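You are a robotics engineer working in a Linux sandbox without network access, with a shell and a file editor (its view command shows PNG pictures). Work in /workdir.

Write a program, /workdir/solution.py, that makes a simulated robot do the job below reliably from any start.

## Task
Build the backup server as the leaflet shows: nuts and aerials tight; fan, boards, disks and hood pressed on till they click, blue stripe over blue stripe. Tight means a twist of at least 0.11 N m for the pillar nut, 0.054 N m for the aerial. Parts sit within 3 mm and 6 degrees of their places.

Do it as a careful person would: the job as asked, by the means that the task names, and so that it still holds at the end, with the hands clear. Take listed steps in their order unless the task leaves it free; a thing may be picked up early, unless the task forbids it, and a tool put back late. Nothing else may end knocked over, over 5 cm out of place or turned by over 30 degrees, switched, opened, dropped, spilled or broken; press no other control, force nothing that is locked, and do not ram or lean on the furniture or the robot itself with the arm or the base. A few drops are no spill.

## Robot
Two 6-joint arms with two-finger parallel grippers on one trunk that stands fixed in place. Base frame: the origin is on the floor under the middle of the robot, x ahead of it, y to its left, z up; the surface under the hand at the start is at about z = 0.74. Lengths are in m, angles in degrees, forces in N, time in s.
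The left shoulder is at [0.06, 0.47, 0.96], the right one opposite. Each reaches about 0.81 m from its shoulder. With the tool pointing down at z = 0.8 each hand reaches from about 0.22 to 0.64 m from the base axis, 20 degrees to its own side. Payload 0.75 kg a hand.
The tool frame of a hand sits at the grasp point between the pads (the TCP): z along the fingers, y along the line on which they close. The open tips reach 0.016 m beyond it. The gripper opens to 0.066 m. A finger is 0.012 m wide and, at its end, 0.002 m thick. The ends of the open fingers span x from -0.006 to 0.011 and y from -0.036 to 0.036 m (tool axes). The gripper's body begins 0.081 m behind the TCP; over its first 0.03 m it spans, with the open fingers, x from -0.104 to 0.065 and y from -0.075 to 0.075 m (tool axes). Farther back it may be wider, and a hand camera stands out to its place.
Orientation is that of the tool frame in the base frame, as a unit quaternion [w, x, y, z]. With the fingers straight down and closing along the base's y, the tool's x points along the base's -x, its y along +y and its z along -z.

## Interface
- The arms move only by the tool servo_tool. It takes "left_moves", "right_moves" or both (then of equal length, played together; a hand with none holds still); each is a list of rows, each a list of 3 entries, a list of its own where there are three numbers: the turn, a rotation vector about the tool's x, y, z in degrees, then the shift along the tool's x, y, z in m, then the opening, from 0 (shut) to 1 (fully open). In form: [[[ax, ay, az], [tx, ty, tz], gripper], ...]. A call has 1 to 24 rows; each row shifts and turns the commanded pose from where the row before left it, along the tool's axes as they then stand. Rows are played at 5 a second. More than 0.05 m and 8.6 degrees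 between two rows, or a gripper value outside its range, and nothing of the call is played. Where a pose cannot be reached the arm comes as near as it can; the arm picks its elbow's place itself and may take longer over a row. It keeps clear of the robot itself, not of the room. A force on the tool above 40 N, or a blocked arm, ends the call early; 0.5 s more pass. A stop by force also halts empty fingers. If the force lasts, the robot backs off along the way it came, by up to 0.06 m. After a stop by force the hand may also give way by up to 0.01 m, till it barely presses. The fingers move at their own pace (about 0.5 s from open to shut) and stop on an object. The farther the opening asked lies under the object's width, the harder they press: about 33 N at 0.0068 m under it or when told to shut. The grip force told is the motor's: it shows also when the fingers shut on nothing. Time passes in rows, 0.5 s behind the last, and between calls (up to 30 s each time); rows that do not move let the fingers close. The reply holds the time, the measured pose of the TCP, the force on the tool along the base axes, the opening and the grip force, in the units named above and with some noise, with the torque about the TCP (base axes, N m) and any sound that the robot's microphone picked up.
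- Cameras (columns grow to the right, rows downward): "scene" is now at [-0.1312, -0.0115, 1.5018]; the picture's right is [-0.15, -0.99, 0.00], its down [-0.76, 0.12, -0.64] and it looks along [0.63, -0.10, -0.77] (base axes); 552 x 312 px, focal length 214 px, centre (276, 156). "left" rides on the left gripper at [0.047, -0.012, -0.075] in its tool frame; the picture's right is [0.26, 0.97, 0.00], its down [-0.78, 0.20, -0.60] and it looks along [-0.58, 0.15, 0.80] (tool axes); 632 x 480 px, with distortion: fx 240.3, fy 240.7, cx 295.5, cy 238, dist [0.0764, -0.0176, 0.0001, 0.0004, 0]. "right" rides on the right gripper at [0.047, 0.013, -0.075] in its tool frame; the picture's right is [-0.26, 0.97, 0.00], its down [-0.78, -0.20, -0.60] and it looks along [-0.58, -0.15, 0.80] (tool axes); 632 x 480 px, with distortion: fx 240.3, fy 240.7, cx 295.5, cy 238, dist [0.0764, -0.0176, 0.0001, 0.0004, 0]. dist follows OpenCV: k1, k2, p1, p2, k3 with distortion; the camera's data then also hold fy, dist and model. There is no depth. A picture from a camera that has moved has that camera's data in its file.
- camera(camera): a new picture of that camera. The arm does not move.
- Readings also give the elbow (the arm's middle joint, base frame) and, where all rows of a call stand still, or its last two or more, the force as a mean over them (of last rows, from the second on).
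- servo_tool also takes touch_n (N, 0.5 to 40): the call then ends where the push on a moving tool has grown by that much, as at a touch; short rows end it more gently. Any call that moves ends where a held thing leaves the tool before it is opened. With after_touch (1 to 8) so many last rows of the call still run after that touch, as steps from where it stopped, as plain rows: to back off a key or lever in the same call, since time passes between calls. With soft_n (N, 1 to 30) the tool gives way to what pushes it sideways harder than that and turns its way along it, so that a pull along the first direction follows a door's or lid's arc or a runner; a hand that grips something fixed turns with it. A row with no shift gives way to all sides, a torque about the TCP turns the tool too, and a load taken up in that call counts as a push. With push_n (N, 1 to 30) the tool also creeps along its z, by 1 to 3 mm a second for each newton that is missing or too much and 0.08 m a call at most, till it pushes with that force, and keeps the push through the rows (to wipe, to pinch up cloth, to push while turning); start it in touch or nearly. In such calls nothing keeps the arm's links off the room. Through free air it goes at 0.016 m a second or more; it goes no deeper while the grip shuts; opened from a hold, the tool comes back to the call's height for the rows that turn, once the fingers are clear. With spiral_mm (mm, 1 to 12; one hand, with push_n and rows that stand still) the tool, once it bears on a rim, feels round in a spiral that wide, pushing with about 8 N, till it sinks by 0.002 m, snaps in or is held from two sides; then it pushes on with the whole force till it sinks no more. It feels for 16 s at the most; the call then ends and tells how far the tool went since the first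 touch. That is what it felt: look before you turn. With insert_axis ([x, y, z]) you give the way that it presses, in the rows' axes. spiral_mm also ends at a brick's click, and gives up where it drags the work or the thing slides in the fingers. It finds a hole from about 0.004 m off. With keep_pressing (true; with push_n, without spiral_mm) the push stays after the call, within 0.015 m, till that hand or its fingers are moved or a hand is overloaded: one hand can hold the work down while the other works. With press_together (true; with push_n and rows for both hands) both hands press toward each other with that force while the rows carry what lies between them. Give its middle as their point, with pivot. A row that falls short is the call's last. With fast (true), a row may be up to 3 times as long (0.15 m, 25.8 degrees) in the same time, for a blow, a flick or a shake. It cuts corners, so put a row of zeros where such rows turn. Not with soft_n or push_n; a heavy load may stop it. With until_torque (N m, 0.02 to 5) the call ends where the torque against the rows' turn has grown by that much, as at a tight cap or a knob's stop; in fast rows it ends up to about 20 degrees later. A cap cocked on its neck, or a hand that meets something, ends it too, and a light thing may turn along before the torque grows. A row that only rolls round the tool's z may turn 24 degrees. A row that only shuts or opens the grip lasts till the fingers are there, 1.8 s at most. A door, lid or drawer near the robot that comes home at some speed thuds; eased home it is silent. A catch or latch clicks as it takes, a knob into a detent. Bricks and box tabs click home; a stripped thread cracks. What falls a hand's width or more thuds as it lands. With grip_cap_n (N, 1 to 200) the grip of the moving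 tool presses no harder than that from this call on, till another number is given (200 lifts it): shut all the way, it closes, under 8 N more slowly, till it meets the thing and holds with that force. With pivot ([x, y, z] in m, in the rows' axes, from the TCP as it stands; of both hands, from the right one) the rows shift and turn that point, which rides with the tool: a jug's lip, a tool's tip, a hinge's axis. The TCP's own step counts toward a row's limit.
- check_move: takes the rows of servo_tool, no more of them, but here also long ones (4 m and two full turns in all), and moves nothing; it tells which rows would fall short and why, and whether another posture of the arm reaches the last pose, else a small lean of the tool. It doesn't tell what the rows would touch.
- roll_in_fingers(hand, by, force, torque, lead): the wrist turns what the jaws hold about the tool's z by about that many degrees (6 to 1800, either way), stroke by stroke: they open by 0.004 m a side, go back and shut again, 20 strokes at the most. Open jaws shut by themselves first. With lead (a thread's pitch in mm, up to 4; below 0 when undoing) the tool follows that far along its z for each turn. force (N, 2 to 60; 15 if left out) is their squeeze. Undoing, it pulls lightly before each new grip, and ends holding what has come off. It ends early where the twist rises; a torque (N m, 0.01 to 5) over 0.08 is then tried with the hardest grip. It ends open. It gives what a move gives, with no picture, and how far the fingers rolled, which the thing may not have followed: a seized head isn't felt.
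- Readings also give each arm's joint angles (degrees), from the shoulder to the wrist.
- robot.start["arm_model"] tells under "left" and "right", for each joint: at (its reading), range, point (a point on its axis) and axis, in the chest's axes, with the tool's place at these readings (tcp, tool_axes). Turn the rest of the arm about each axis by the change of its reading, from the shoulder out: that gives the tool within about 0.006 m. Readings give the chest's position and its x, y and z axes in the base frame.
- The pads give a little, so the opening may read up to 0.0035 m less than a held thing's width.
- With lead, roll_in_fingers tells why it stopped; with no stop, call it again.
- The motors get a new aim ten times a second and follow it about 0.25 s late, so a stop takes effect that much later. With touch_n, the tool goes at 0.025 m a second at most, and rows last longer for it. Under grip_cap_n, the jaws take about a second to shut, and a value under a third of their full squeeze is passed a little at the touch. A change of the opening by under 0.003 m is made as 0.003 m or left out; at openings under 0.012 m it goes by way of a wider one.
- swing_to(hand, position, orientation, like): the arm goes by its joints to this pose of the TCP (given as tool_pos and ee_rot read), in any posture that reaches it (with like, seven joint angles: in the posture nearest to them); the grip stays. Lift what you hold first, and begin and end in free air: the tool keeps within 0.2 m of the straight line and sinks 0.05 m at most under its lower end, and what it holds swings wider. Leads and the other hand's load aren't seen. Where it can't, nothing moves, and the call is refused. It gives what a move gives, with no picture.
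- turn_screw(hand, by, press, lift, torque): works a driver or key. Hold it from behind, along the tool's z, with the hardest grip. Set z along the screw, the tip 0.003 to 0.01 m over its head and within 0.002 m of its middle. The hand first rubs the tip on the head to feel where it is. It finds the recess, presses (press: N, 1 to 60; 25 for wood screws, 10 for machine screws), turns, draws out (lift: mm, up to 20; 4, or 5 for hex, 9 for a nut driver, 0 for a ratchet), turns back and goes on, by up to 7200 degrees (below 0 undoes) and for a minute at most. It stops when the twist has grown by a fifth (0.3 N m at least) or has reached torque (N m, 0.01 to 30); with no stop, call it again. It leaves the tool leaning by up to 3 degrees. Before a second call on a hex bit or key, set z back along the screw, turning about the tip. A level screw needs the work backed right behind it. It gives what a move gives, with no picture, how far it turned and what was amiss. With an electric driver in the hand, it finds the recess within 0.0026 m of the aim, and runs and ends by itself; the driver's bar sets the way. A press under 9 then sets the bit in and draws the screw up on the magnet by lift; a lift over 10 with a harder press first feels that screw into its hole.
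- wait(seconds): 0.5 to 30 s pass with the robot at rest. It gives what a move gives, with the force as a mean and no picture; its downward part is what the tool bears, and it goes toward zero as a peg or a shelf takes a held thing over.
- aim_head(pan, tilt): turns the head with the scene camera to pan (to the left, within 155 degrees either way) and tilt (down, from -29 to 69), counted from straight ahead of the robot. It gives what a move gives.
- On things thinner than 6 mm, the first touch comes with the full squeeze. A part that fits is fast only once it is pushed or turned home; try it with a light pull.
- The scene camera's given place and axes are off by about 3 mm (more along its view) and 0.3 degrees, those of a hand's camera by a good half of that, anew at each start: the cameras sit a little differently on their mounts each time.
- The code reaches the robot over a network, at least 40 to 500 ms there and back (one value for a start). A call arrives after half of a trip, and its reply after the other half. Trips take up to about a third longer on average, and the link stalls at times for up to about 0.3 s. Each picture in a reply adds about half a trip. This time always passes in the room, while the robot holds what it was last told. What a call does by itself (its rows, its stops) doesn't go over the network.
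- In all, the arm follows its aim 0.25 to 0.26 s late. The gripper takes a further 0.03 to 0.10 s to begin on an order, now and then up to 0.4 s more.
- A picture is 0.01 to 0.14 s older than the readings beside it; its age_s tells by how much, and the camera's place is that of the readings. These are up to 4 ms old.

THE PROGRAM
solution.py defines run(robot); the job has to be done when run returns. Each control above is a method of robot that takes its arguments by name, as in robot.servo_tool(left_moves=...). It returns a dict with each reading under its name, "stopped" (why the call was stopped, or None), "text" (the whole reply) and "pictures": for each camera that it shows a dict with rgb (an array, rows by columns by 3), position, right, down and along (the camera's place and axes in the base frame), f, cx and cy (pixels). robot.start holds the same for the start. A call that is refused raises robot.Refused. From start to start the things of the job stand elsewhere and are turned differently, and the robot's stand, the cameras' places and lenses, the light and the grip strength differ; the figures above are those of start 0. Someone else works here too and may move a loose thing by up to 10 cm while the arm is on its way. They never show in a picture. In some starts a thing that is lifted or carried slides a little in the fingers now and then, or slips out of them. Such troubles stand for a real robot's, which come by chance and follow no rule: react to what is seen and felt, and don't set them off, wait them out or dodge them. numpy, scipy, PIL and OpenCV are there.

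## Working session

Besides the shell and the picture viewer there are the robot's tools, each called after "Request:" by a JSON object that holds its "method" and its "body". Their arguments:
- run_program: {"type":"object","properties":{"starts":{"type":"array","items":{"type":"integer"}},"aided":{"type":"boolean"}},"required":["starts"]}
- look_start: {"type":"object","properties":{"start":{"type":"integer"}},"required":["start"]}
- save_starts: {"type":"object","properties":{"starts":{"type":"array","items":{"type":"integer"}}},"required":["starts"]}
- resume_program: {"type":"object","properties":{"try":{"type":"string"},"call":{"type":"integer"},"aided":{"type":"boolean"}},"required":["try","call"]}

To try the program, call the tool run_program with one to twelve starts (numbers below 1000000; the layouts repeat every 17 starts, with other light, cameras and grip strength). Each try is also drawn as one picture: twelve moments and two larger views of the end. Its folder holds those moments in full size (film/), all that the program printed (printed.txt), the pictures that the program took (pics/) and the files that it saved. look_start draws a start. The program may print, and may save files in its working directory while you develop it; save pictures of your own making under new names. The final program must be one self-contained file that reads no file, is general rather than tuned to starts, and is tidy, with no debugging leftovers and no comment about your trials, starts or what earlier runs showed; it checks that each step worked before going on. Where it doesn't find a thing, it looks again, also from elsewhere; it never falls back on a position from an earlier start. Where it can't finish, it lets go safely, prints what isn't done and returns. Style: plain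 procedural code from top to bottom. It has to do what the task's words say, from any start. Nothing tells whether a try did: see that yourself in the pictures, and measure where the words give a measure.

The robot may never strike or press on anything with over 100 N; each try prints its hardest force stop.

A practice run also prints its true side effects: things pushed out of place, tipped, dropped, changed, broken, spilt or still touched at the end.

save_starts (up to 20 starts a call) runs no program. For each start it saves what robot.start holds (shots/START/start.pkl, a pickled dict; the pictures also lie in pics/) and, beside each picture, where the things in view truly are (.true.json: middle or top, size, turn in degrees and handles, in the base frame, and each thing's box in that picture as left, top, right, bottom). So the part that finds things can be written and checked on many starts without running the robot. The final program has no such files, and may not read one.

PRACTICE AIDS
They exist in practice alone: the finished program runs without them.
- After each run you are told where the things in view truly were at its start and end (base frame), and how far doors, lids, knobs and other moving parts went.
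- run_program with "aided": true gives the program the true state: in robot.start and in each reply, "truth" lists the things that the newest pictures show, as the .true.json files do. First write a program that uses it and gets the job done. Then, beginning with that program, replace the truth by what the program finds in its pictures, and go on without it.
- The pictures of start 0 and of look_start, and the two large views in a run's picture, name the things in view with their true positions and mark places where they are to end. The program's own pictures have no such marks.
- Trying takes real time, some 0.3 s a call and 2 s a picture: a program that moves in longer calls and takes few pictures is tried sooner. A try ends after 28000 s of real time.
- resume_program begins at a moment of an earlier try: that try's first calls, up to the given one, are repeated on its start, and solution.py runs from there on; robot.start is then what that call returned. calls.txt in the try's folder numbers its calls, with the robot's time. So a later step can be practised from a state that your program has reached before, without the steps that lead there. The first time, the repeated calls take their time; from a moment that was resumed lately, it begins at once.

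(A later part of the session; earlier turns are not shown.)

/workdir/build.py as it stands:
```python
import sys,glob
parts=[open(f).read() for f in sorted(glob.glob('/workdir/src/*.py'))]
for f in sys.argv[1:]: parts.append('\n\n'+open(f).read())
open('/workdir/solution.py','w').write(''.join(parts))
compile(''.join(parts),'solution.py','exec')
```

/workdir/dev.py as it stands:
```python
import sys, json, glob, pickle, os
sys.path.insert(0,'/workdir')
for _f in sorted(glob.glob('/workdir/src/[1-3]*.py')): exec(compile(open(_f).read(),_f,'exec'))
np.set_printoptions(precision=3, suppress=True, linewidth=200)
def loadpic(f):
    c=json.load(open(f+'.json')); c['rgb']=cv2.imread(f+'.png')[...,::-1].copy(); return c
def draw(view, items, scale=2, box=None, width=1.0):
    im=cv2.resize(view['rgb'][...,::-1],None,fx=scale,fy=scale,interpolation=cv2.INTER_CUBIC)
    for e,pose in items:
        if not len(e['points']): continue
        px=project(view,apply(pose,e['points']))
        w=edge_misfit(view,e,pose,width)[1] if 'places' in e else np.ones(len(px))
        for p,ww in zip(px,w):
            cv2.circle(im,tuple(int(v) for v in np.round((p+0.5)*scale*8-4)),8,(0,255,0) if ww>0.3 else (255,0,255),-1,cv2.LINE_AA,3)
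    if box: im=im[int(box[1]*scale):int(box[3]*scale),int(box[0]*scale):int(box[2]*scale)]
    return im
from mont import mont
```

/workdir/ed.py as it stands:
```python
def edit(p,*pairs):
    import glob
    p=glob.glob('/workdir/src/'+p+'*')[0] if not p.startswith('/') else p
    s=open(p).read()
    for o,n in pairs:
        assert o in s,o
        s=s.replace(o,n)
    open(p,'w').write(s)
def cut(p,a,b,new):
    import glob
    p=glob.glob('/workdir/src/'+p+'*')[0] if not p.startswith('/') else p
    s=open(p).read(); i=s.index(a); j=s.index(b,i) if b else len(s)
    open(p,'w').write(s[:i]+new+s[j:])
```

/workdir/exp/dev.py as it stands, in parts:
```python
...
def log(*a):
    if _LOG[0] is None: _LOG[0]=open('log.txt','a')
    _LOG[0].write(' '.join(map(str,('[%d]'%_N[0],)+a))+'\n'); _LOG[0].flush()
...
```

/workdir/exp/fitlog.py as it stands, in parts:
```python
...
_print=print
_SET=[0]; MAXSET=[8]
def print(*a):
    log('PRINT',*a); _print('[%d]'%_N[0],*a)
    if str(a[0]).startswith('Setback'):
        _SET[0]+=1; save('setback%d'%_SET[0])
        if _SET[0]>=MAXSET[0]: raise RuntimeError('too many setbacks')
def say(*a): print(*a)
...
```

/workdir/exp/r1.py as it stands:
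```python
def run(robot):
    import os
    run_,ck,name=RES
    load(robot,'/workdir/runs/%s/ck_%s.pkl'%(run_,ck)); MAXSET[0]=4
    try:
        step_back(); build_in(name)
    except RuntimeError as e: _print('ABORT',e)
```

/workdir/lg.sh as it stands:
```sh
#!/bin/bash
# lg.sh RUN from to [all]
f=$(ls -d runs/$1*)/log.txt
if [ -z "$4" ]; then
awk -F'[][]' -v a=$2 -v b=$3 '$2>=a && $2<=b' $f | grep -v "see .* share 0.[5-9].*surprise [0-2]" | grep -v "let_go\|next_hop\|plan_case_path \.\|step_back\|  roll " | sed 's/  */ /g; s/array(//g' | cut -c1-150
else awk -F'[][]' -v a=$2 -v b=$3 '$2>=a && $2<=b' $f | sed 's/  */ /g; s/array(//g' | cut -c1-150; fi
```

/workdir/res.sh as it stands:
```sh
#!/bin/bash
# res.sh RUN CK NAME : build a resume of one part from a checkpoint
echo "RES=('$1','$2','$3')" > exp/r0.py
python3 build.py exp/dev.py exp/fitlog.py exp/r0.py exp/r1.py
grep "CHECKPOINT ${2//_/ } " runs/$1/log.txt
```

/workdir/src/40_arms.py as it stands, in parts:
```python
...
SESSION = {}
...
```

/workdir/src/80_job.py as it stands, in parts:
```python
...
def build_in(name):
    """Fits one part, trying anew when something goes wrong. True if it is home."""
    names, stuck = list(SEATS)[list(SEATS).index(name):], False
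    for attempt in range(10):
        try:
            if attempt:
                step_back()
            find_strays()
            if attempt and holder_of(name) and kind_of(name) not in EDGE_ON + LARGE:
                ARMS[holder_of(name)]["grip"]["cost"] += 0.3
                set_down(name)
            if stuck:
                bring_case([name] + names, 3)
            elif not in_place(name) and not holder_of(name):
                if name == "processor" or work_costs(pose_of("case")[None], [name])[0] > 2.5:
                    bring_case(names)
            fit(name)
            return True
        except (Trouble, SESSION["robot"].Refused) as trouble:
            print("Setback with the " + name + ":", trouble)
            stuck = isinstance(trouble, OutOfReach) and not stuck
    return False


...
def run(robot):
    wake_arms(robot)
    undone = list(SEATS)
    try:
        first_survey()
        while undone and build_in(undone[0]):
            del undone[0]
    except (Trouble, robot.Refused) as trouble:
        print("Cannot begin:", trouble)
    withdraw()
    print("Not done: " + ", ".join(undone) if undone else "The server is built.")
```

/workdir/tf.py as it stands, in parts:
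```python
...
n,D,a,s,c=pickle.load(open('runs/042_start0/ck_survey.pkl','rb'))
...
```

```bash
cd /workdir && cat src/60_handling.py src/65_ways.py src/70_fitting.py
```

```text
# ---------------------------------------------------------------- taking and leaving

# The case is drawn with most of its weight taken off the table. The waist is soft, so its aim goes ahead.
DRAWING_HEIGHT, WAIST_LEAD = 5 * MM, 4 * DEG


def reach_for(hand, pose, pivot=np.zeros(3)):
    joints = readings_for(hand, pose, pivot)
    if joint_room(joints) < -4 * DEG:
        raise OutOfReach("a place is beyond the " + hand + " hand's reach")
    return joints


def holding(hand, pose):
    """The joint readings at which the held part has this pose."""
    in_hand = NODES[held_by(hand)]["pose"]
    return reach_for(hand, pose @ inverse(in_hand), in_hand[:3, 3])


def close_on(hand, name, grip):
    """Shuts the fingers, and breaks off if what they meet is not as wide as this grip should be."""
    set_width(hand, 0)
    if not max(0.2 * grip["width"], grip["width"] - 4.5 * MM) < ARMS[hand]["width"] < grip["width"] + 2.5 * MM:
        set_width(hand, max(grip["opening"], ARMS[hand]["width"] + 6 * MM))
        grip["cost"] += 0.3
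        SESSION["misses"].append((name, pose_of(name)[:3, 3]))
        lose(name)


def roomy_opening(name, tool, grip):
    """The opening that keeps the fingers farthest from both the thing and its neighbours."""
    if name == "case" or abs(tool[2, 1]) > 0.05:
        return grip["opening"]
    widths = np.minimum(grip["opening"] + np.arange(0, 11, 2) * MM, FULL_WIDTH)
    return max(widths, key=lambda width: min(clearance(above(tool, 2 * MM), hand_balls(width), [name], table=False), (width - grip["width"]) / 2))


def height_to_clear(name, tool, width):
    """How far the hand must be over its grip to be clear of everything, should it stray sideways."""
    heights = np.arange(15, 91, 3) * MM
    strays = frame(p=heights[:, None, None] * Z + 6 * MM * circle(6))
    clear = clearance(strays @ tool, hand_balls(width), table=False).min(1) > 5 * MM
    return heights[clear.argmax()] if clear.any() else 0.045


def pick(hand, name, stance, grip):
    """Closes the hand on a thing."""
    offset = inverse(pose_of(name)) @ stance
    tool = offset @ grip["pose"]
    opening = roomy_opening(name, pose_of(name) @ tool, grip)
    height = height_to_clear(name, pose_of(name) @ tool, opening)
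    park(other(hand))
    set_width(hand, opening)
    travel(hand, raised(hand, reach_for(hand, pose_of(name) @ tool), height + 0.025))
    loosen(root_of(name), creep(0.5, 0.3))
    look_round(look(hand, name), root_of(name))
    move(hand, [raised(hand, reach_for(hand, pose_of(name) @ tool), height)], 8 * MM)
    look(hand, name)
    goal = reach_for(hand, pose_of(name) @ tool)
    settle(hand, raised(hand, goal, height), 2.5 * MM)
    move(hand, [goal], 6 * MM, free=False)
    if norm(jacobian(hand, goal)[:3] @ (goal - ARMS[hand]["joints"])) > 7 * MM:
        grip["cost"] += 0.5
        raise Trouble("the fingers do not get round the " + name)
    settle(hand, goal, 0.9 * MM if kind_of(name) in RODS else 1.3 * MM)
    close_on(hand, name, grip)
    SESSION["origins"][name] = dict(NODES[name])
    reframe(name, offset)
    attach(name, hand)
    loosen(name, spread_about(grip["pads"], (0.7, 1.5, 0.7), (2, 0.8 if stance[2, 2] > 0.99 else 2, 2)))
    insist(hand, name, inverse(grip["pose"]), spread_about(grip["pads"], (30, 0.15, 30), (0.5, 60, 0.5)))
    ARMS[hand].update(grip=grip, load=WEIGHTS.get(kind_of(name), 0.0))
    SESSION["dim"].discard(name)


def on_table(name, shifts):
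    """Takes in that a thing stands flat on the table."""
    pose = pose_of(name)
    insist(None, name, flat(pose[0, 3], pose[1, 3], heading(pose)), spread((300, 300, shifts), (0.1, 0.1, 300)))


def let_go(hand, parent):
    """Opens the hand and leaves the part with this parent."""
    relax(hand)
    attach(held_by(hand), parent)
    ARMS[hand]["load"] = 0.0
    set_width(hand, ARMS[hand]["grip"]["opening"])


def back_off(hand, name):
    """Lifts the open hand clear of a part."""
    top, tips = apply(pose_of(name), balls_of(name)[:, :3])[:, 2].max(), apply(pose_of(hand), TIP)[2]
    rise(hand, max(0.04, top - tips + 0.01))


def leave(hand, target):
    """Takes the held thing straight to this place on the table and lets it go there."""
    name, goal = held_by(hand), holding(hand, above(target, 4 * MM))
    move(hand, [goal], 6 * MM)
    settle(hand, goal, 1.5 * MM)
    glide(hand, holding(hand, above(target, -2 * MM)), 6)
    let_go(hand, None)
    loosen(name, spread(1.5, 3))
    if target[2, 2] > 0.99:
        on_table(name, 0.3)
    back_off(hand, name)
    look(hand, name)


def put(hand, target):
    travel(hand, raised(hand, holding(hand, target), 0.03))
    look_round(look(hand))
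    leave(hand, target)


def square_up(hand):
    """Presses the lower edge of the held card on the table. That sets it level and tells how far it has slid."""
    name = held_by(hand)
    poses, tolls = (v.reshape(-1, *v.shape[2:]) for v in resting_places(name, room_map([name])))
    costs = grip_costs(name, poses, [grip is ARMS[hand]["grip"] for grip in GRIPS[kind_of(name)]])[:, HANDS.index(hand)].min(1)
    target = poses[(costs + tolls + norm(poses[:, :2, 3] - pose_of(name)[:2, 3])).argmin()]
    travel(hand, raised(hand, holding(hand, target), 0.025))
    for height in np.arange(15, -6, -5) * MM:
        if pose_of(name)[2, 3] - TABLE_Z < height + 8 * MM or height > 14 * MM:
            glide(hand, holding(hand, above(target, height)), 3)
    for force in (12, 20, 2):
        glide(hand, holding(hand, above(target, pose_of(name)[2, 3] - TABLE_Z)), 2, force)
    loosen(name, spread((0.1, 0.1, 10), 0.1))
    insist(None, name, above(pose_of(name), TABLE_Z - pose_of(name)[2, 3]), spread((300, 300, 0.3), 300))


def release_case(hand):
    """Lets the case down where it is."""
    pose = pose_of("case")
    ARMS[hand]["load"] = 0.0
    glide(hand, readings_for(hand, flat(pose[0, 3], pose[1, 3], heading(pose)) @ ARMS[hand]["grip"]["pose"]), 6)
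    let_go(hand, None)
    loosen("case", spread(3.0, 2.5))
    on_table("case", 0.2)
    rise(hand, 0.05)
    look(hand, "case")


def draw_case(path):
    """Draws the case along these poses, as far as one hold allows. Gives the rest of the path."""
    gain = np.arange(len(path))[:, None, None] - 8 * np.maximum.accumulate(case_grip_costs(path), 0)
    if not np.isfinite(gain[1:].max()):
        raise Trouble("the case is out of reach")
    last, h, g = np.unravel_index(gain[1:].argmax(), gain[1:].shape)
    hand, grip, ahead = HANDS[h], GRIPS["case"][g], np.zeros(6)
    pick(hand, "case", pose_of("case"), grip)
    ARMS[hand]["load"] = 5.0 if abs(grip["pads"][:2, 3]).max() < 0.05 else 3.0
    for step in list(range(3, last - 1, 5)) + [last + 1] * 2:
        goal = readings_for(hand, above(path[step], DRAWING_HEIGHT) @ grip["pose"])
        glide(hand, goal + ahead, 8)
        loosen("case", spread_about(grip["pads"], 1.5, 2.5))
        look(hand, "case")
        ahead[0] = np.clip(ahead[0] + 0.7 * (goal - ARMS[hand]["joints"])[0], -WAIST_LEAD, WAIST_LEAD)
        if norm(path[step][:3, 3] - pose_of("case")[:3, 3]) > 0.05:
            grip["cost"] += 0.3
            release_case(hand)
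            return None
    release_case(hand)
    return path[last + 1:]


# ---------------------------------------------------------------- bringing things to where they are needed

def hop(name, fitting, room=None):
    """Takes a part and, unless that grip serves to fit it, sets it down where a better one is to be had."""
    stance, hand, grip, target = next_hop(name, fitting, room)
    if held_by(hand) != name:
        pick(hand, name, stance, grip)
        rise(hand, 0.03)
        look(hand)
    if target is not None:
        put(hand, target)


def set_down(name):
    hop(name, fitting_costs(name), room_map([name]))


def shifts_of(neighbour, name):
    """The small shifts open to a part's neighbour: what it then costs to take the part, the hand, the grip and the place."""
    here, options = pose_of(neighbour), []
    shifts = frame(p=np.vstack([0.02 * circle(12), 0.035 * circle(12)]))
    targets = (shifts[:, None] @ here @ spin(Z, np.array([-10, 0, 10]) * DEG)).reshape(-1, 4, 4)
    targets = targets[footprint_room(neighbour, targets, room_map([neighbour])) > 6 * MM]
    for target in targets:
        costs = grip_costs(neighbour, np.array([here, target]), unblocked(neighbour)).max(0)
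        NODES[neighbour]["pose"] = target
        h, g = np.unravel_index(costs.argmin(), costs.shape)
        options.append((picking_costs(name)[1].min() + 0.2 * costs.min(), HANDS[h], GRIPS[kind_of(neighbour)][g], target))
        NODES[neighbour]["pose"] = here
    return options


def make_room(name):
    """Where the fingers hardly get at a part, shifts what hems it in."""
    options = [option + (thing,) for thing in ("peg holder", "hood", "fan", "heat sink")
               if thing in NODES and NODES[thing]["parent"] is None and not rides_on(name, thing) and thing not in SESSION["origins"]
               and shape_gaps(shape_of(thing), between(thing, name)[None, :3, 3], 0)[0] < 0.08 for option in shifts_of(thing, name)]
    cost, hand, grip, target, thing = min(options, key=lambda option: option[0], default=[np.inf] * 5)
    if cost < picking_costs(name)[1].min() - 0.5:
        pick(hand, thing, pose_of(thing), grip)
        leave(hand, target)


def askew(hand):
    """True if the held part needs a new grip: it has slid between the pads, or the fingertips would touch down before it."""
    name, grip = held_by(hand), ARMS[hand]["grip"]
    off = to_twist(inverse(grip["pads"]) @ grip["pose"] @ NODES[name]["pose"] @ grip["pads"])
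    shifts, turns = (2.5 * MM, 4 * DEG) if kind_of(name) in RODS else (6 * MM, 10 * DEG)
    loose = name in ("heat sink", "fan") and abs(off[2]) > shifts
    deep = name == "processor" and apply(between(name, hand), FINGER_BALLS[:, :3])[:, 2].min() < -1.1 * MM
    return kind_of(name) not in EDGE_ON + LARGE and (abs(off[0]) > shifts or abs(off[4]) > turns or loose or deep)


def fetch(name):
    """Takes a part in a grip that serves to fit it. Gives the hand."""
    for hand in HANDS:
        if held_by(hand) not in (None, name):
            set_down(held_by(hand))
    if picking_costs(name)[1].min() > 1.8:
        make_room(name)
    for _ in range(7):
        hop(name, fitting_costs(name))
        hand = holder_of(name)
        if hand and askew(hand):
            set_down(name)
        elif hand:
            return hand
    raise Trouble("the " + name + " does not come to hand")


def clear_way(path):
    """Moves the parts that lie in the way of the case."""
    beside, now = room_beside(path), room_beside(path[:1])
    held = [name for name in map(held_by, HANDS) if name and name != "hood" and kind_of(name) not in EDGE_ON]
    for name in held + sorted(movable_parts(), key=lambda name: kind_of(name) in RODS):
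        gap, start = (footprint_room(name, pose_of(name), room) for room in (beside, now))
        if name in held or gap < min(0.012, start - 0.002):
            hop(name, fitting_costs_at(path[-1], name), np.minimum(beside - 0.008, room_map([name])))


def bring_case(names, stay_toll=-SLIDE_TOLL):
    """Draws the case to where these parts can be fitted."""
    for _ in range(5):
        path = plan_case_path(names, stay_toll)
        if len(path) > 1:
            clear_way(path)
        while path is not None and len(path) > 1:
            path = draw_case(path)
        if path is not None:
            return
        stay_toll = -SLIDE_TOLL
    raise Trouble("the case does not come along")


# ---------------------------------------------------------------- fitting a held part

# How far over its seat a part first meets what guides it (mm).
ENTRIES = {"processor": 3.5, "heat sink": 11, "nut": 6.8, "fan": 3.6, "wireless card": 7.1, "memory": 7.1, "disk": 17.1,
           "hood": 10.9, "aerial": 6.8}
# How far over its seat a part may still be when it rests on its catch (mm).
CATCHES = {"disk": 2.8, "hood": 3.3}
# How far a rod sinks over its stud before the thread takes it (mm).
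STEPS = {"nut": 2.8, "aerial": 3.9}
CLICKING = ("fan", "wireless card", "memory", "disk", "hood")
# The twist that counts as tight (N m). The aerial needs less, but the wrist's friction can feign that much.
TIGHT = {"nut": 0.11, "aerial": 0.1}
STROKE = 155 * DEG


def choose_seat(hand, name):
    """Of the turns with which the held part fits its seat, the easiest for this hand, in the frame of what takes it."""
    base, seat = SEATS[name]
    seats = seat @ seat_turns(name)
    costs = grip_costs(name, pose_of(base) @ seats, [grip is ARMS[hand]["grip"] for grip in GRIPS[kind_of(name)]])
    costs = costs[:, HANDS.index(hand)].min(1)
    if kind_of(name) in RODS:
        costs += 0.3 * readings_for(hand, pose_of(base) @ seats @ ARMS[hand]["grip"]["pose"])[:, 5]
    return seats[costs.argmin()]


def off_seat(name, seat):
    """The twist from a part's seat to the part."""
    return to_twist(inverse(seat) @ between(SEATS[name][0], name))


def over(hand, seat, height):
    """The joint readings at which the held part is this high over its seat."""
    return holding(hand, pose_of(SEATS[held_by(hand)][0]) @ seat @ shift(z=height))


def side_view(hand):
    """The joint readings at which the other hand's camera best sees the held part from the side, or None."""
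    name, watcher = held_by(hand), other(hand)
    points = apply(pose_of(name), balls_of(name)[:, :3])
    points = points[points[:, 2] < points[:, 2].min() + 0.035]
    eyes = eyes_on(points.mean(0), (118, 130), (0.2, 0.25, 0.3))
    tools = eyes @ inverse(MOUNTS[watcher])
    joints, balls = readings_for(watcher, tools), hand_balls(FULL_WIDTH)
    holder = apply(pose_of(hand), hand_balls(ARMS[hand]["width"])[:, :3])
    aside = (tools[:, 1, 3] - pose_of(hand)[1, 3]) * np.sign(SHOULDERS[watcher][1])
    best, most = None, 0
    for i in np.flatnonzero((joint_room(joints) > 6 * DEG) & (aside > 0.05) & (tools[:, 2, 2] < -0.25)):
        gap = norm(apply(tools[i], balls[::3, None, :3]) - holder[::3]).min()
        if gap > 0.06 and clearance(tools[i], balls, [watcher]) > 0.02:
            eye = inverse(eyes[i])
            seen = apply(eye, points)
            bodies = [(shape, eye @ pose) for shape, pose in bodies_before(watcher, name)]
            clear = (cast(seen / seen[:, 2:], bodies, eye[:3, 2])[0] > seen[:, 2]).mean()
            worth = clear * (0.4 + abs(eyes[i, :3, 2] @ pose_of(hand)[:3, 1])) * (2 - tools[i, 2, 2]) / norm(seen.mean(0))
            best, most = (joints[i], worth) if worth > most else (best, most)
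    return best


def watch(hand):
    """Learns from the other hand's camera how the held part stands to its seat."""
    name, watcher, joints = held_by(hand), other(hand), side_view(hand)
    if joints is not None:
        set_width(watcher, FULL_WIDTH)
        travel(watcher, joints)
        view = look(watcher, SEATS[name][0])
        any(notice(view, name, slip(hand, *far)) for far in ([(1.5, 2)] if name == "hood" else [(3, 5), (5, 14)]))
        park(watcher)


def line_up(hand, seat, height, watched):
    """Holds the part this high over its seat, going by pictures that show both. The hood hides its seat from its own hand."""
    name = held_by(hand)
    bases = [] if name == "hood" else [SEATS[name][0]]
    travel(hand, raised(hand, over(hand, seat, height), 0.03))
    loosen("case", creep(0.5, 0.3))
    look(hand, *bases)
    if watched or name == "hood":
        watch(hand)
    move(hand, [over(hand, seat, height + 3 * MM)], 6 * MM, free=kind_of(name) not in EDGE_ON)
    look(hand, *bases)
    settle(hand, over(hand, seat, height), 1.0 * MM)


def push_down(hand, seat, height, force, rows=3):
    """Brings the held part to this height over its seat, pushing straight down with this force. Gives where it got to."""
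    glide(hand, over(hand, seat, min(height, off_seat(held_by(hand), seat)[2] - 1 * MM)), rows, force)
    return off_seat(held_by(hand), seat)


def tipped(name, seat):
    """True if a card has gone aside as it does when one corner is caught and it turns between the pads."""
    return kind_of(name) in EDGE_ON and norm(off_seat(name, seat)[:2]) > 4 * MM


def follow_down(hand, seat):
    """Lets a part that has found its guide slide down it. True if it comes near its seat."""
    name = held_by(hand)
    near, height = CATCHES.get(kind_of(name), 3.8) * MM, off_seat(name, seat)[2]
    for force in (3, 3, 3, 5, 8):
        if height > near - 1 * MM and not clicked():
            before, height = height, push_down(hand, seat, max(height - 5 * MM, 0), force)[2]
            if not clicked() and (height > max(before - 1.5 * MM, near + 2.5 * MM) or tipped(name, seat)):
                return False
    return height < near or clicked()


def hover(hand, seat, height):
    """Lifts the held part straight up to this height, and only then brings it over this seat."""
    name = held_by(hand)
    if off_seat(name, seat)[2] < height - 1 * MM:
        glide(hand, raised(hand, ARMS[hand]["joints"], height - off_seat(name, seat)[2]), 4)
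    settle(hand, over(hand, seat, height), 0.8 * MM, kind_of(name) not in EDGE_ON)


def trial_shift(hand, lap, attempt):
    """Where a part is tried: first at its seat, then a card to and fro along its slot and anything else round about."""
    if kind_of(held_by(hand)) in EDGE_ON:
        way = np.cross(ARMS[hand]["grip"]["pads"][:3, 1], Z) * (-1) ** (lap + attempt)
    else:
        way = turn(Z, (attempt * 120 + lap * 60) * DEG) @ X
    return way * (1.6 + 0.45 * lap) * MM * (attempt > 0)


def touch_down(hand, seat, spot):
    """Lowers the held part by way of this spot in its seat's frame till it sinks no more. Gives the spot at which it stands."""
    for step in range(5):
        push_down(hand, seat @ shift(*spot[:2]), spot[2] - 1.5 * MM, 2, 3 if step else 5)
        before, spot = spot, off_seat(held_by(hand), seat)[:3]
        if step and spot[2] > before[2] - 0.6 * MM:
            break
    return spot


def feel_for_stud(hand, seat, lap):
    """Sets the held rod on its stud well off the middle, then tries places till it sinks by a step. Gives the seat as felt, or None."""
    entry, step, spots = ENTRIES[kind_of(held_by(hand))] * MM, STEPS[kind_of(held_by(hand))] * MM, []
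    aims = [turn(Z, 2.4 * lap) @ Y * 3.4 * MM] + [trial_shift(hand, lap, attempt) for attempt in range(4)]
    while aims:
        aim, level = aims.pop(0), max([entry] + [spot[2] for spot in spots])
        hover(hand, seat @ shift(*aim), level + 4.5 * MM)
        spots.append(touch_down(hand, seat, aim + level * Z))
        top = max(spot[2] for spot in spots)
        sunk = [spot for spot in spots if abs(top - spot[2] - step) < 0.75 * MM and norm(spot[:2]) < 4.5 * MM]
        if sunk and sunk[-1] is spots[-1]:
            return seat @ shift(*spots[-1][:2], top - entry)
        if sunk and len(spots) < 5:
            aims.insert(0, sunk[-1] * (1, 1, 0))
    hover(hand, seat, level + 4.5 * MM)
    return None


def feel_for_guide(hand, seat, lap):
    """Touches the held part down lightly, each time a little elsewhere, till it slides in. Gives the seat as felt, or None."""
    name = held_by(hand)
    entry, drift = ENTRIES[kind_of(name)] * MM, np.zeros(3)
    for attempt in range(3):
        aim = seat @ shift(*trial_shift(hand, lap, attempt))
        if attempt:
            hover(hand, aim @ shift(*-drift), max(entry, off[2]) + 2.5 * MM)
        off = push_down(hand, aim @ shift(*-drift), entry - 3.5 * MM, 2 * (entry < 10 * MM), 5)[:3] - drift
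        felt, aside = aim @ shift(*off[:2]), norm(off_seat(name, seat)[:2])
        if off[2] < entry - 1.3 * MM and (name != "fan" or aside < 2 * MM) and follow_down(hand, felt):
            return felt
        if tipped(name, felt) or off_seat(name, seat)[2] < entry - 7 * MM:
            break
        drift += 0.4 * np.clip(off, -3 * MM, 3 * MM) * (1, 1, 0)
    hover(hand, seat, max(entry, off[2]) + 2.5 * MM)
    if kind_of(name) in EDGE_ON:
        square_up(hand)
    return None


def enter(hand, seat, again):
    """Brings the held part into what guides it to its seat. Gives the seat as it was felt."""
    name = held_by(hand)
    SESSION["heard"], is_rod = "", kind_of(name) in RODS
    for lap in range(4):
        line_up(hand, seat, (ENTRIES[kind_of(name)] + (5 if is_rod else 3)) * MM, lap > 0 or again)
        felt = (feel_for_stud if is_rod else feel_for_guide)(hand, seat, lap)
        if felt is not None:
            return felt
    raise Trouble("the " + name + " does not go in")


def clicked():
    return "snap" in SESSION["heard"] or "click" in SESSION["heard"]


def stands_proud(name, seat):
    """True if a part lies beside its seat or has a corner up."""
    points = balls_of(name)[:, :3]
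    gaps = apply(inverse(seat) @ between(SEATS[name][0], name), points) - points
    return gaps[:, 2].max() > 1.2 * MM or norm(gaps[:, :2]).max() > 3.5 * MM


def press_home(hand, seat, felt):
    """Pushes the held part home and lets it go."""
    name = held_by(hand)
    base, clicks = SEATS[name][0], kind_of(name) in CLICKING
    for forces in ((9, 14, 19, 24), (14, 24, 29, 33)) if clicks else ((5,),):
        for force in forces:
            if not clicked() and not tipped(name, felt):
                push_down(hand, felt, 0, force)
        if clicks and not clicked():
            glide(hand, over(hand, felt, off_seat(name, felt)[2] + 3 * MM), 4)
    if not (clicked() if clicks else off_seat(name, felt)[2] < 2.5 * MM):
        if kind_of(name) in EDGE_ON:
            square_up(hand)
        raise Trouble("the " + name + " does not go home")
    let_go(hand, base)
    note(name, base, seat, spread(0.3, 0.3))
    rise(hand, 0.03)
    view = look(hand, base)
    if not clicks and notice(view, name, spread(1.5, 2)) and stands_proud(name, seat):
        attach(name, None)
        raise Trouble("the " + name + " is off its seat")
    note(name, base, seat, spread(0.3, 0.3))


def twist_on(hand):
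    """The torque against a roll to the right, as the motors tell it."""
    return -ARMS[hand]["torque"] @ pose_of(hand)[:3, 2]


def lasting_twist(hand, idle, least):
    """Rolls on in small steps while the twist beyond `idle` stays over `least`. Gives the twists that it read."""
    twists = [twist_on(hand)]
    while len(twists) < 10 and np.mean(twists) - idle > least:
        roll(hand, ARMS[hand]["aim"][5] + 2.5 * DEG)
        twists.append(twist_on(hand))
    return twists


def take_again(hand, name):
    """Opens the hand, turns it back and closes it on a rod that stands on its stud. Gives the wrist's own friction."""
    grip = ARMS[hand]["grip"]
    roll(hand, -STROKE, grip["opening"])
    friction = -twist_on(hand)
    loosen(root_of(name), creep(1, 1))
    look(hand, SEATS[name][0])
    goals = readings_for(hand, pose_of(name) @ spins(72) @ grip["pose"] @ shift(-0.7 * MM))
    settle(hand, goals[np.abs(goals[:, 5] + STROKE).argmin()], 1.0 * MM)
    close_on(hand, name, grip)
    relax(hand)
    return friction


def screw_home(hand):
    """Turns a rod down its thread, stroke by stroke, till the pads slip on it with a twist that is tight."""
    name = held_by(hand)
    (base, seat), tight, idle = SEATS[name], TIGHT[kind_of(name)], [0.05] * 3
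    relax(hand)
    note(name, base, seat @ shift(z=1.5 * MM), spread(0.1, 0.1))
    for _ in range(16):
        idle.append(take_again(hand, name))
        for end in np.linspace(-STROKE, STROKE - 20 * DEG, 5)[1:]:
            roll(hand, end)
            twists = lasting_twist(hand, np.mean(idle), 0.5 * tight + 0.01)
            if len(twists) == 10:
                break
            idle += twists
        if len(twists) == 10 and np.mean(twists[1:]) - np.mean(idle) > tight:
            relax(hand)
            set_width(hand, ARMS[hand]["grip"]["opening"])
            note(name, base, seat, spread(0.1, 0.1))
            back_off(hand, name)
            return
    raise Trouble("the " + name + " does not get tight")


def take_in_place(name):
    """Grips a part that is on its seat but not yet fast; a rod is gripped along its axis. Gives the hand."""
    poses, grips = stances(name)[0], GRIPS[kind_of(name)]
    costs = grip_costs(name, poses, [grip["fits"] and not (kind_of(name) in RODS and grip["lean"]) for grip in grips])
    if not np.isfinite(costs.min()):
        raise OutOfReach("the " + name + " is out of reach")
    stance, h, g = np.unravel_index(costs.argmin(), costs.shape)
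    pick(HANDS[h], name, poses[stance], grips[g])
    return HANDS[h]


def start_thread(hand, seat):
    """Gives a rod on its stud the first turns. A leaning hand cannot turn it, and leaves it there."""
    name = held_by(hand)
    depth = (ENTRIES[kind_of(name)] - STEPS[kind_of(name)]) * MM
    if not any(push_down(hand, seat, depth - 0.5 * MM, force)[2] < depth + 0.7 * MM for force in (0, 2, 4, 6)):
        raise Trouble("the " + name + " does not stay on its stud")
    if not ARMS[hand]["grip"]["lean"]:
        roll(hand, STROKE)
        return
    let_go(hand, SEATS[name][0])
    note(name, SEATS[name][0], SEATS[name][1] @ shift(z=2 * MM), spread(0.3, 0.3))
    back_off(hand, name)


def fit(name):
    """Brings a part to its seat and makes it fast there."""
    if not in_place(name):
        again = bool(holder_of(name))
        hand = fetch(name)
        seat = choose_seat(hand, name)
        felt = enter(hand, seat, again)
        if kind_of(name) in RODS:
            start_thread(hand, felt)
    if in_place(name):
        SESSION["heard"], seat = "", between(SEATS[name][0], name)
        felt = seat
        hand = take_in_place(name)
    if kind_of(name) in RODS:
        screw_home(hand)
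    else:
        press_home(hand, seat, felt)
```

```bash
cd /workdir && ./res.sh 060_start141 setback1 "nut 1"; ./lg.sh 060_start141 174 262 | tail -25
```

```text
[260] CHECKPOINT setback1 call 260
[215] held nut 1 [ 0.4 0.1 0.9 0.3 1. -0. ] true [0.389, 0.005, 0.822] yaw 174.0 tilt 1 est-true [ 4. -1. 1.]
[217] see nut 1 True share 0.34 n 35 surprise 0.7 [-0.1 -0. -0.2 0. -0.1 -0. ]
[217] held nut 1 [ 0.2 0.1 1. 0.3 1. -0. ] true [0.388, 0.004, 0.796] yaw 173.0 tilt 2 est-true [ 3. -0. 1.]
[218] line_up done 7s [ 0.2 0.1 1. 0.3 1. -0. ]
[220] push to 5.3 2N -> [0.4 3.2 9.1] [ 0.1 -0.1 0.2] F [ 0.2 0.5 -1. ] T [-0.03 0.02 0.04] w 14.5 sq 33
[221] push to 7.6 2N -> [1. 4.2 7.9] [ 0.1 -0.2 0.1] F [0.8 1.3 4.7] T [-0.12 0. 0.07] w 14.5 sq 33
[222] push to 6.4 2N -> [2.4 6.2 4.9] [ 0.4 -0.3 0.1] F [-0.2 2. 0.4] T [-0.01 -0.04 0.06] w 14.5 sq 33
[223] push to 3.4 2N -> [3.5 6.3 1. ] [ 0.2 -0.3 -0. ] F [3.2 4.8 3.7] T [-0.07 0.03 0.05] w 14.5 sq 33
[224] push to -0.5 2N -> [4.9 7.7 1.1] [ 0.3 -0.3 -0. ] F [3.9 5.5 6.4] T [-0.13 0.01 0.04] w 14.5 sq 33
[229] push to 5.3 2N -> [-0. -0.2 5.2] [ 0.1 -0.3 -0. ] F [-1.7 -2.7 5.4] T [ 0.16 -0.05 -0.01] w 14.5 sq 33
[230] push to 3.7 2N -> [ 0.1 -0.4 5.1] [-0. -0.2 -0. ] F [3.7 4.7 7.8] T [-0.14 0.1 0.03] w 14.5 sq 33
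[236] push to 5.3 2N -> [-0.2 1.6 7.9] [ 0.2 -0.4 0. ] F [2. 4.1 9.8] T [-0.24 0.18 -0.03] w 14.5 sq 33
[237] push to 6.4 2N -> [1.6 3.2 8. ] [ 0.6 -0.3 -0.1] F [-5.1 -7.8 2.9] T [ 0.11 -0.02 0.02] w 14.5 sq 32
[240] push to 6.5 2N -> [1. 0.7 8. ] [ 0.3 -0.2 -0.1] F [-5.1 -7.2 3.1] T [ 0. -0.07 0.02] w 14.5 sq 33
[241] push to 6.5 2N -> [2.7 2.3 8.1] [ 0.4 -0.3 -0.1] F [-1.5 -1.4 3.7] T [ 0.02 -0.01 0.03] w 14.5 sq 33
[250] push to 6.6 2N -> [ 0.1 -2.1 5.1] [-0.2 -0. -0.1] F [-4.6 -6.2 1.2] T [ 0.16 -0.18 0.01] w 14.5 sq 33
[251] push to 3.6 2N -> [-0.9 -2.7 5.8] [-0. 0.1 -0.1] F [ 2.1 4.4 -1.4] T [-0.02 -0.03 -0.06] w 14.5 sq 33
[251] start_thread right [-34 -47 27 0 0]
[252] push to 3.4 0N -> [-0.9 -2.9 6.3] [-0.1 0.1 -0.1] F [ 3. 3.1 -3.7] T [ 0.21 -0.11 -0.04] w 14.5 sq 33
[253] start_thread done 3s F [ 7.6 10. -1.2] T [-0.05 0.03 0.05] w 14.5 sq 33
[254] take_again right nut 1
[260] lose nut 1
[260] MISSED nut 1 wanted 14.8 F [1.4 2.2 1. ] T [-0.1 0.03 0.04] w 0.0 sq 26
[260] PRINT Setback with the nut 1: the nut 1 is not where it was
[260] CHECKPOINT setback1 call 260
```

Request:
{"method": "resume_program", "body": {"try": "060_start141", "call": 260, "aided": true}}

```text
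start 141: the program ran to its end; ended at 1118 s after 341 calls; force stops 0; side effects: none; picture: runs/065_start141/film.png
truly, at the start (base frame, m): server case middle [0.603, -0.029, 0.757], turned -95.0 degrees; processor middle [0.416, -0.109, 0.764], turned -96.0 degrees; heat sink middle [0.6, 0.295, 0.753], turned 91.0 degrees; pillar nut middle [0.335, -0.102, 0.747], turned 130.0 degrees; pillar nut middle [0.358, -0.289, 0.753], turned 172.0 degrees; cooling fan middle [0.406, 0.032, 0.746], turned -148.0 degrees; memory module middle [0.417, 0.21, 0.769], turned -90.0 degrees; memory module middle [0.417, 0.166, 0.769], turned -90.0 degrees; wireless card middle [0.354, 0.188, 0.77], turned -90.0 degrees; hard disk middle [0.534, 0.209, 0.789], turned -90.0 degrees; hard disk middle [0.534, 0.165, 0.789], turned -90.0 degrees; server hood middle [0.568, -0.236, 0.792], turned -7.0 degrees; aerial middle [0.402, -0.245, 0.796], turned -96.0 degrees; aerial middle [0.398, -0.29, 0.796], turned -96.0 degrees; slotted holder middle [0.467, 0.188, 0.754], turned -90.0 degrees; peg holder middle [0.407, -0.195, 0.751], turned -96.0 degrees
truly, at the end (base frame, m): server case middle [0.407, 0.037, 0.757], turned 3.0 degrees; heat sink middle [0.375, 0.035, 0.775], turned 3.0 degrees; pillar nut middle [0.335, -0.102, 0.747], turned 130.0 degrees; pillar nut middle [0.376, -0.008, 0.783], turned -162.0 degrees; cooling fan middle [0.472, 0.294, 0.746], turned -165.0 degrees; memory module middle [0.417, 0.21, 0.769], turned -90.0 degrees; hard disk middle [0.534, 0.209, 0.789], turned -90.0 degrees; hard disk middle [0.534, 0.165, 0.789], turned -90.0 degrees; server hood middle [0.568, -0.236, 0.792], turned -7.0 degrees; aerial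 middle [0.402, -0.245, 0.796], turned -96.0 degrees; aerial middle [0.398, -0.29, 0.796], turned -96.0 degrees; peg holder middle [0.407, -0.195, 0.751], turned -96.0 degrees; slotted holder middle [0.467, 0.188, 0.754], turned -90.0 degrees; brown pizza box left front ear middle [0.428, 0.531, 0.741], turned to -0.0 degrees (shut 90.0, open 0.0); webcam middle [0.475, 0.375, 0.749], turned -6.0 degrees; brown pizza box left side middle [0.428, 0.638, 0.741], turned to -0.0 degrees (shut 90.0, open 0.0)
truly, parts that move: brown pizza box left front ear turns from 90 (shut) to 0 (open) degrees: -0 at the start, -0 to -0 on the way, -0 at the end; brown pizza box left side turns from 90 (shut) to 0 (open) degrees: -0 at the start, -0 to -0 on the way, -0 at the end; brown pizza box inner wall turns from 90 (shut) to 0 (open) degrees: -0 at the start, -0 to -0 on the way, -0 at the end; brown pizza box front wall turns from 90 (shut) to 0 (open) degrees: -0 at the start, -0 to -0 on the way, -0 at the end; brown pizza box wall top turns from 90 (shut) to 0 (open) degrees: -0 at the start, -0 to -0 on the way, -0 at the end
[319] Setback with the nut 1: the nut 1 is not where it was
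[389] Setback with the nut 1: the nut 1 is not where it was
```

```bash
cd /workdir && ./lg.sh 065_start141 255 620 | grep -v "push to\|see case\|see .* False None" | head -120
```

```text
[292] find_large case .
[292] find_large done 0s (None, [421., 49., 740.]), np.float64(1.0), 'true [0.416, 0.05, 0.757] yaw 7.0 tilt 0 est-true [ 5. -1. 1.]')
[292] find_small nut 1 .
[292] close_views nut 1 [377. -5. 759.]
[313] EXAMINED nut 1 True 4s evidence 0.48 tilt 114 true [0.368, 0.002, 0.766] yaw -80.0 tilt 113 est-true [ 4. -1. 2.]
[313] find_small done 23s (None, [386., -4., 775.]), np.float64(-0.41), 'true [0.368, 0.002, 0.766] yaw -80.0 tilt 113 est-true [ 4. -1. 2.]')
[313] pick right nut 1 [387 0 775 -32 114] lean -67 w 15 at [ 0. 0. 28.]
[319] see nut 1 False share 0.32 n 38 surprise 1.0 [ 0.1 0.2 1.3 -0.2 -0.2 -0. ]
[319] see nut 1 False share 0.30 n 38 surprise 1.0 [ 0.1 0.1 1.3 -0.3 -0.1 -0.1]
[319] see nut 1 False share 0.31 n 38 surprise 1.0 [ 0.1 0.1 1.3 -0.2 -0.1 -0.1]
[319] lose nut 1
[319] PRINT Setback with the nut 1: the nut 1 is not where it was
[319] CHECKPOINT setback1 call 319
[349] find_small nut 1 .
[349] close_views nut 1 [371. 0. 766.]
[370] EXAMINED nut 1 True 4s evidence 0.54 tilt 114 true [0.368, 0.002, 0.766] yaw -80.0 tilt 113 est-true [ 4. -1. 2.]
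[370] find_small done 26s (None, [386., -5., 775.]), np.float64(-0.41), 'true [0.368, 0.002, 0.766] yaw -80.0 tilt 113 est-true [ 4. -1. 2.]')
[370] pick right nut 1 [388 3 775 3 114] lean -82 w 15 at [ 0. 0. 28.]
[378] see nut 1 True share 0.35 n 69 surprise 2.1 [ 0.6 -2.1 0.1 -0.1 -0.1 -7.9]
[380] see nut 1 True share 0.36 n 73 surprise 1.6 [ 0. -0.5 0.2 -0. 0.3 0.2]
[387] pick done 19s ('F [-5.3 -6. 12.3] T [-0.39 0.05 -0.18] w 14.5 sq 33', [ 0.6, 0. , 0.5, -0. , 0.3, 0. ]))
[388] <servo_tool> stopped in row 8 (right hand): the held thing left the tool; the commanded pose is now the measured one ['stopped in row 8 (right h
[389] lose nut 1
[389] PRINT Setback with the nut 1: the nut 1 is not where it was
[389] CHECKPOINT setback2 call 389
[421] find_small nut 1 .
[421] close_views nut 1 [371. 14. 770.]
[442] EXAMINED nut 1 True 4s evidence 0.45 tilt 114 true [0.367, 0.014, 0.766] yaw 123.0 tilt 114 est-true [ 5. -0. 2.]
[442] find_small done 25s (None, [387., 12., 775.]), np.float64(-0.4), 'true [0.367, 0.014, 0.766] yaw 123.0 tilt 114 est-true [ 5. -0. 2.]')
[442] pick right nut 1 [387 16 775 31 114] lean -67 w 15 at [ 0. 0. 28.]
[461] pick done 21s ('F [-1.4 -0.6 10.5] T [ 0.06 -0.11 0.02] w 14.5 sq 33', [-0.9, 0. , 0.7, 0. , 0.2, -0. ]))
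[463] see nut 1 True share 0.44 n 44 surprise 1.0 [ 0.1 0.1 0.8 0.2 -1.3 0. ]
[463] held nut 1 [-1.1 0. -0.2 -0.1 -1.1 0.2] true [0.366, 0.01, 0.784] yaw 126.0 tilt 113 est-true [4. 2. 3.]
[463] put right [ 488 -102 740 -15 0]
[468] see nut 1 True share 0.46 n 49 surprise 1.6 [-0.4 0.2 0.2 0.2 0.5 -0. ]
[468] held nut 1 [-1.3 0.1 -0.4 -0.1 -0.7 0.3] true [0.483, -0.102, 0.782] yaw -152.0 tilt 2 est-true [3. 1. 0.]
[476] put done 14s F [ 2.2 3.4 -3.8] T [0.05 0. 0.12] w 24.6 sq 0
[476] pick right nut 1 [487 -99 740 -15 0] lean 0 w 15 at [ 0. 0. 29.]
[484] see nut 1 True share 0.48 n 54 surprise 1.3 [ 0.2 -0.3 0.3 0.1 0.1 0. ]
[488] pick done 10s ('F [0.7 0.9 0.4] T [ 0.04 -0.07 0.02] w 14.5 sq 33', [ 0.8, -0. , -0.2, 0. , 0.2, -0. ]))
[490] held nut 1 [ 1. 0. -0. 0.1 1.2 -0. ] true [0.485, -0.102, 0.783] yaw -152.0 tilt 0 est-true [ 2. -1. 0.]
[490] line_up right [-33 -44 26 0 0] 0.011800000000000001 False
[493] see nut 1 True share 0.42 n 38 surprise 1.0 [ 0.2 -0. -0.1 -0. -0.5 0. ]
[493] held nut 1 [ 1. 0. -0.1 0.1 1.6 -0. ] true [0.389, 0.006, 0.82] yaw -130.0 tilt 1 est-true [ 3. -1. 1.]
[495] see nut 1 True share 0.41 n 37 surprise 0.5 [-0.1 -0. -0.1 0. -0. -0. ]
[495] held nut 1 [ 0.8 0. 0. 0.1 1.6 -0. ] true [0.386, 0.003, 0.791] yaw -130.0 tilt 3 est-true [ 3. -1. 1.]
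[497] line_up done 6s [ 0.8 0. 0. 0.1 1.6 -0. ]
[514] start_thread right [-33 -44 27 0 0]
[516] start_thread done 3s F [-5.7 -8.7 0.3] T [ 0.1 -0.22 0.08] w 14.8 sq 33
[517] take_again right nut 1
[523] take_again done 5s ('F [ 0.3 0.9 -0.2] T [ 0.01 0.07 -0.04] w 14.5 sq 33', [ 1.2, -1. , 40.7]), 'true [0.389, 0.005, 0.787] yaw -56.0 tilt 0 est
[527] take_again right nut 1
[532] take_again done 4s ('F [ 6. 10. 1.6] T [-0.07 0.11 0. ] w 14.5 sq 34', [ 1.7, -0.6, 40. ]), 'true [0.387, 0.003, 0.786] yaw 17.0 tilt 0 est-true
[536] take_again right nut 1
[544] take_again done 6s ('F [-2.8 -3.5 -2.9] T [ 0.11 -0.05 0.01] w 14.5 sq 33', [ 0.8, -0.4, 41.5]), 'true [0.383, 0.001, 0.786] yaw 89.0 tilt 0 est
[548] take_again right nut 1
[555] take_again done 6s ('F [-2.2 -1.4 0.3] T [ 0.18 -0.13 -0.01] w 14.5 sq 33', [ 1.4, 0.4, 40.2]), 'true [0.382, 0.0, 0.785] yaw 163.0 tilt 0 est-t
[559] take_again right nut 1
[567] take_again done 7s ('F [ 3. 3.7 -2.9] T [-0.01 0.05 -0.03] w 14.2 sq 33', [ 1.5, 1.5, 40.3]), 'true [0.378, -0.003, 0.784] yaw -126.0 tilt 0 est
[571] take_again right nut 1
[577] take_again done 5s ('F [-3.2 -5. -3.2] T [ 0.13 -0.04 0. ] w 14.5 sq 33', [ 1. , -0.7, 39.7]), 'true [0.38, -0.005, 0.784] yaw -56.0 tilt 0 est-
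[581] take_again right nut 1
[586] take_again done 5s ('F [-1.8 -3.3 -1.4] T [0.15 0.01 0.03] w 14.2 sq 33', [ 0.8, -0.1, 41.1]), 'true [0.379, -0.006, 0.783] yaw 12.0 tilt 0 est-
[601] BUILT nut 1 True calls 340 real 351 true [0.379, -0.006, 0.783] yaw 12.0 tilt 0 est-true [ 4. -0. 0.]
[601] CHECKPOINT done nut 1 call 601
```

```bash
cd /workdir && ./res.sh 057_start87 setback1 "processor"
```

```text
[145] CHECKPOINT setback1 call 145
```

Request:
{"method": "resume_program", "body": {"try": "057_start87", "call": 145, "aided": true}}

```text
start 87: the program ran to its end; ended at 575 s after 117 calls; force stops 0; side effects: none; picture: runs/066_start87/film.png
truly, at the start (base frame, m): server case middle [0.599, 0.05, 0.757], turned 0.0 degrees; processor middle [0.357, -0.026, 0.764], turned -88.0 degrees; heat sink middle [0.442, 0.122, 0.753], turned -6.0 degrees; pillar nut middle [0.567, 0.16, 0.747], turned 75.0 degrees; pillar nut middle [0.338, 0.152, 0.747], turned -118.0 degrees; cooling fan middle [0.365, 0.057, 0.746], turned 8.0 degrees; memory module middle [0.487, 0.291, 0.769], turned -84.0 degrees; memory module middle [0.492, 0.247, 0.769], turned -84.0 degrees; wireless card middle [0.427, 0.263, 0.77], turned -84.0 degrees; hard disk middle [0.604, 0.302, 0.789], turned -84.0 degrees; hard disk middle [0.608, 0.258, 0.789], turned -84.0 degrees; server hood middle [0.569, -0.158, 0.792], turned -23.0 degrees; aerial middle [0.361, -0.163, 0.796], turned -88.0 degrees; aerial middle [0.363, -0.208, 0.796], turned -88.0 degrees; slotted holder middle [0.539, 0.274, 0.754], turned -84.0 degrees; peg holder middle [0.36, -0.113, 0.751], turned -88.0 degrees
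truly, at the end (base frame, m): server case middle [0.463, 0.105, 0.757], turned 33.0 degrees; processor middle [0.436, 0.087, 0.76], turned 33.0 degrees; heat sink middle [0.356, 0.246, 0.753], turned 180.0 degrees; pillar nut middle [0.334, 0.154, 0.747], turned 169.0 degrees; cooling fan middle [0.381, 0.378, 0.746], turned -90.0 degrees; wireless card middle [0.427, 0.263, 0.77], turned -84.0 degrees; server hood middle [0.569, -0.158, 0.792], turned -23.0 degrees; aerial middle [0.362, -0.163, 0.796], turned -88.0 degrees; aerial middle [0.363, -0.208, 0.796], turned -88.0 degrees; peg holder middle [0.36, -0.113, 0.751], turned -88.0 degrees; slotted holder middle [0.539, 0.274, 0.754], turned -84.0 degrees; webcam middle [0.475, 0.425, 0.749], turned -6.0 degrees; leaflet middle [0.822, 0.132, 0.873], turned -91.0 degrees
truly, parts that move: brown pizza box left front ear turns from 90 (shut) to 0 (open) degrees: -0 at the start, -0 to -0 on the way, -0 at the end; brown pizza box inner wall turns from 90 (shut) to 0 (open) degrees: -0 at the start, -0 to -0 on the way, -0 at the end
[238] Setback with the processor: the processor is off its seat
```

```bash
cd /workdir && cat > /tmp/e.py <<'E'
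from ed import *
edit('80',
('''        except (Trouble, SESSION["robot"].Refused) as trouble:
            print("Setback with the " + name + ":", trouble)''','''        except Exception as trouble:
            print("Setback with the " + name + ":", trouble)'''),
('''            except (Trouble, SESSION["robot"].Refused) as trouble:
                print("Setback in withdrawing:", trouble)''','''            except Exception as trouble:
                print("Setback in withdrawing:", trouble)'''),
('''    except (Trouble, robot.Refused) as trouble:
        print("Cannot begin:", trouble)''','''    except Exception as trouble:
        print("Cannot begin:", trouble)'''))
E
PYTHONPATH=. python3 /tmp/e.py
python3 - <<'E'
s=open('/workdir/exp/fitlog.py').read()
s=s.replace("_SET=[0]; MAXSET=[8]","_SET=[0]; MAXSET=[8]\nclass Abort(BaseException): pass")
s=s.replace("raise RuntimeError('too many setbacks')","raise Abort('too many setbacks')").replace("except RuntimeError as e","except Abort as e")
s=s.replace("    if str(a[0]).startswith('Setback'):","    if isinstance(a[-1],Exception) and not isinstance(a[-1],Trouble):\n        import traceback; log('CRASH',traceback.format_exc()); _print('CRASH',traceback.format_exc()[-600:])\n    if str(a[0]).startswith('Setback'):")
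open('/workdir/exp/fitlog.py','w').write(s)
s=open('/workdir/exp/r1.py').read().replace("except RuntimeError","except Abort"); open('/workdir/exp/r1.py','w').write(s)
E
python3 build.py exp/dev.py exp/fitlog.py; df -h /workdir | tail -1; du -sh runs
```

```text
/dev/vda        252G   14G   68G  17% /
12G	runs
```

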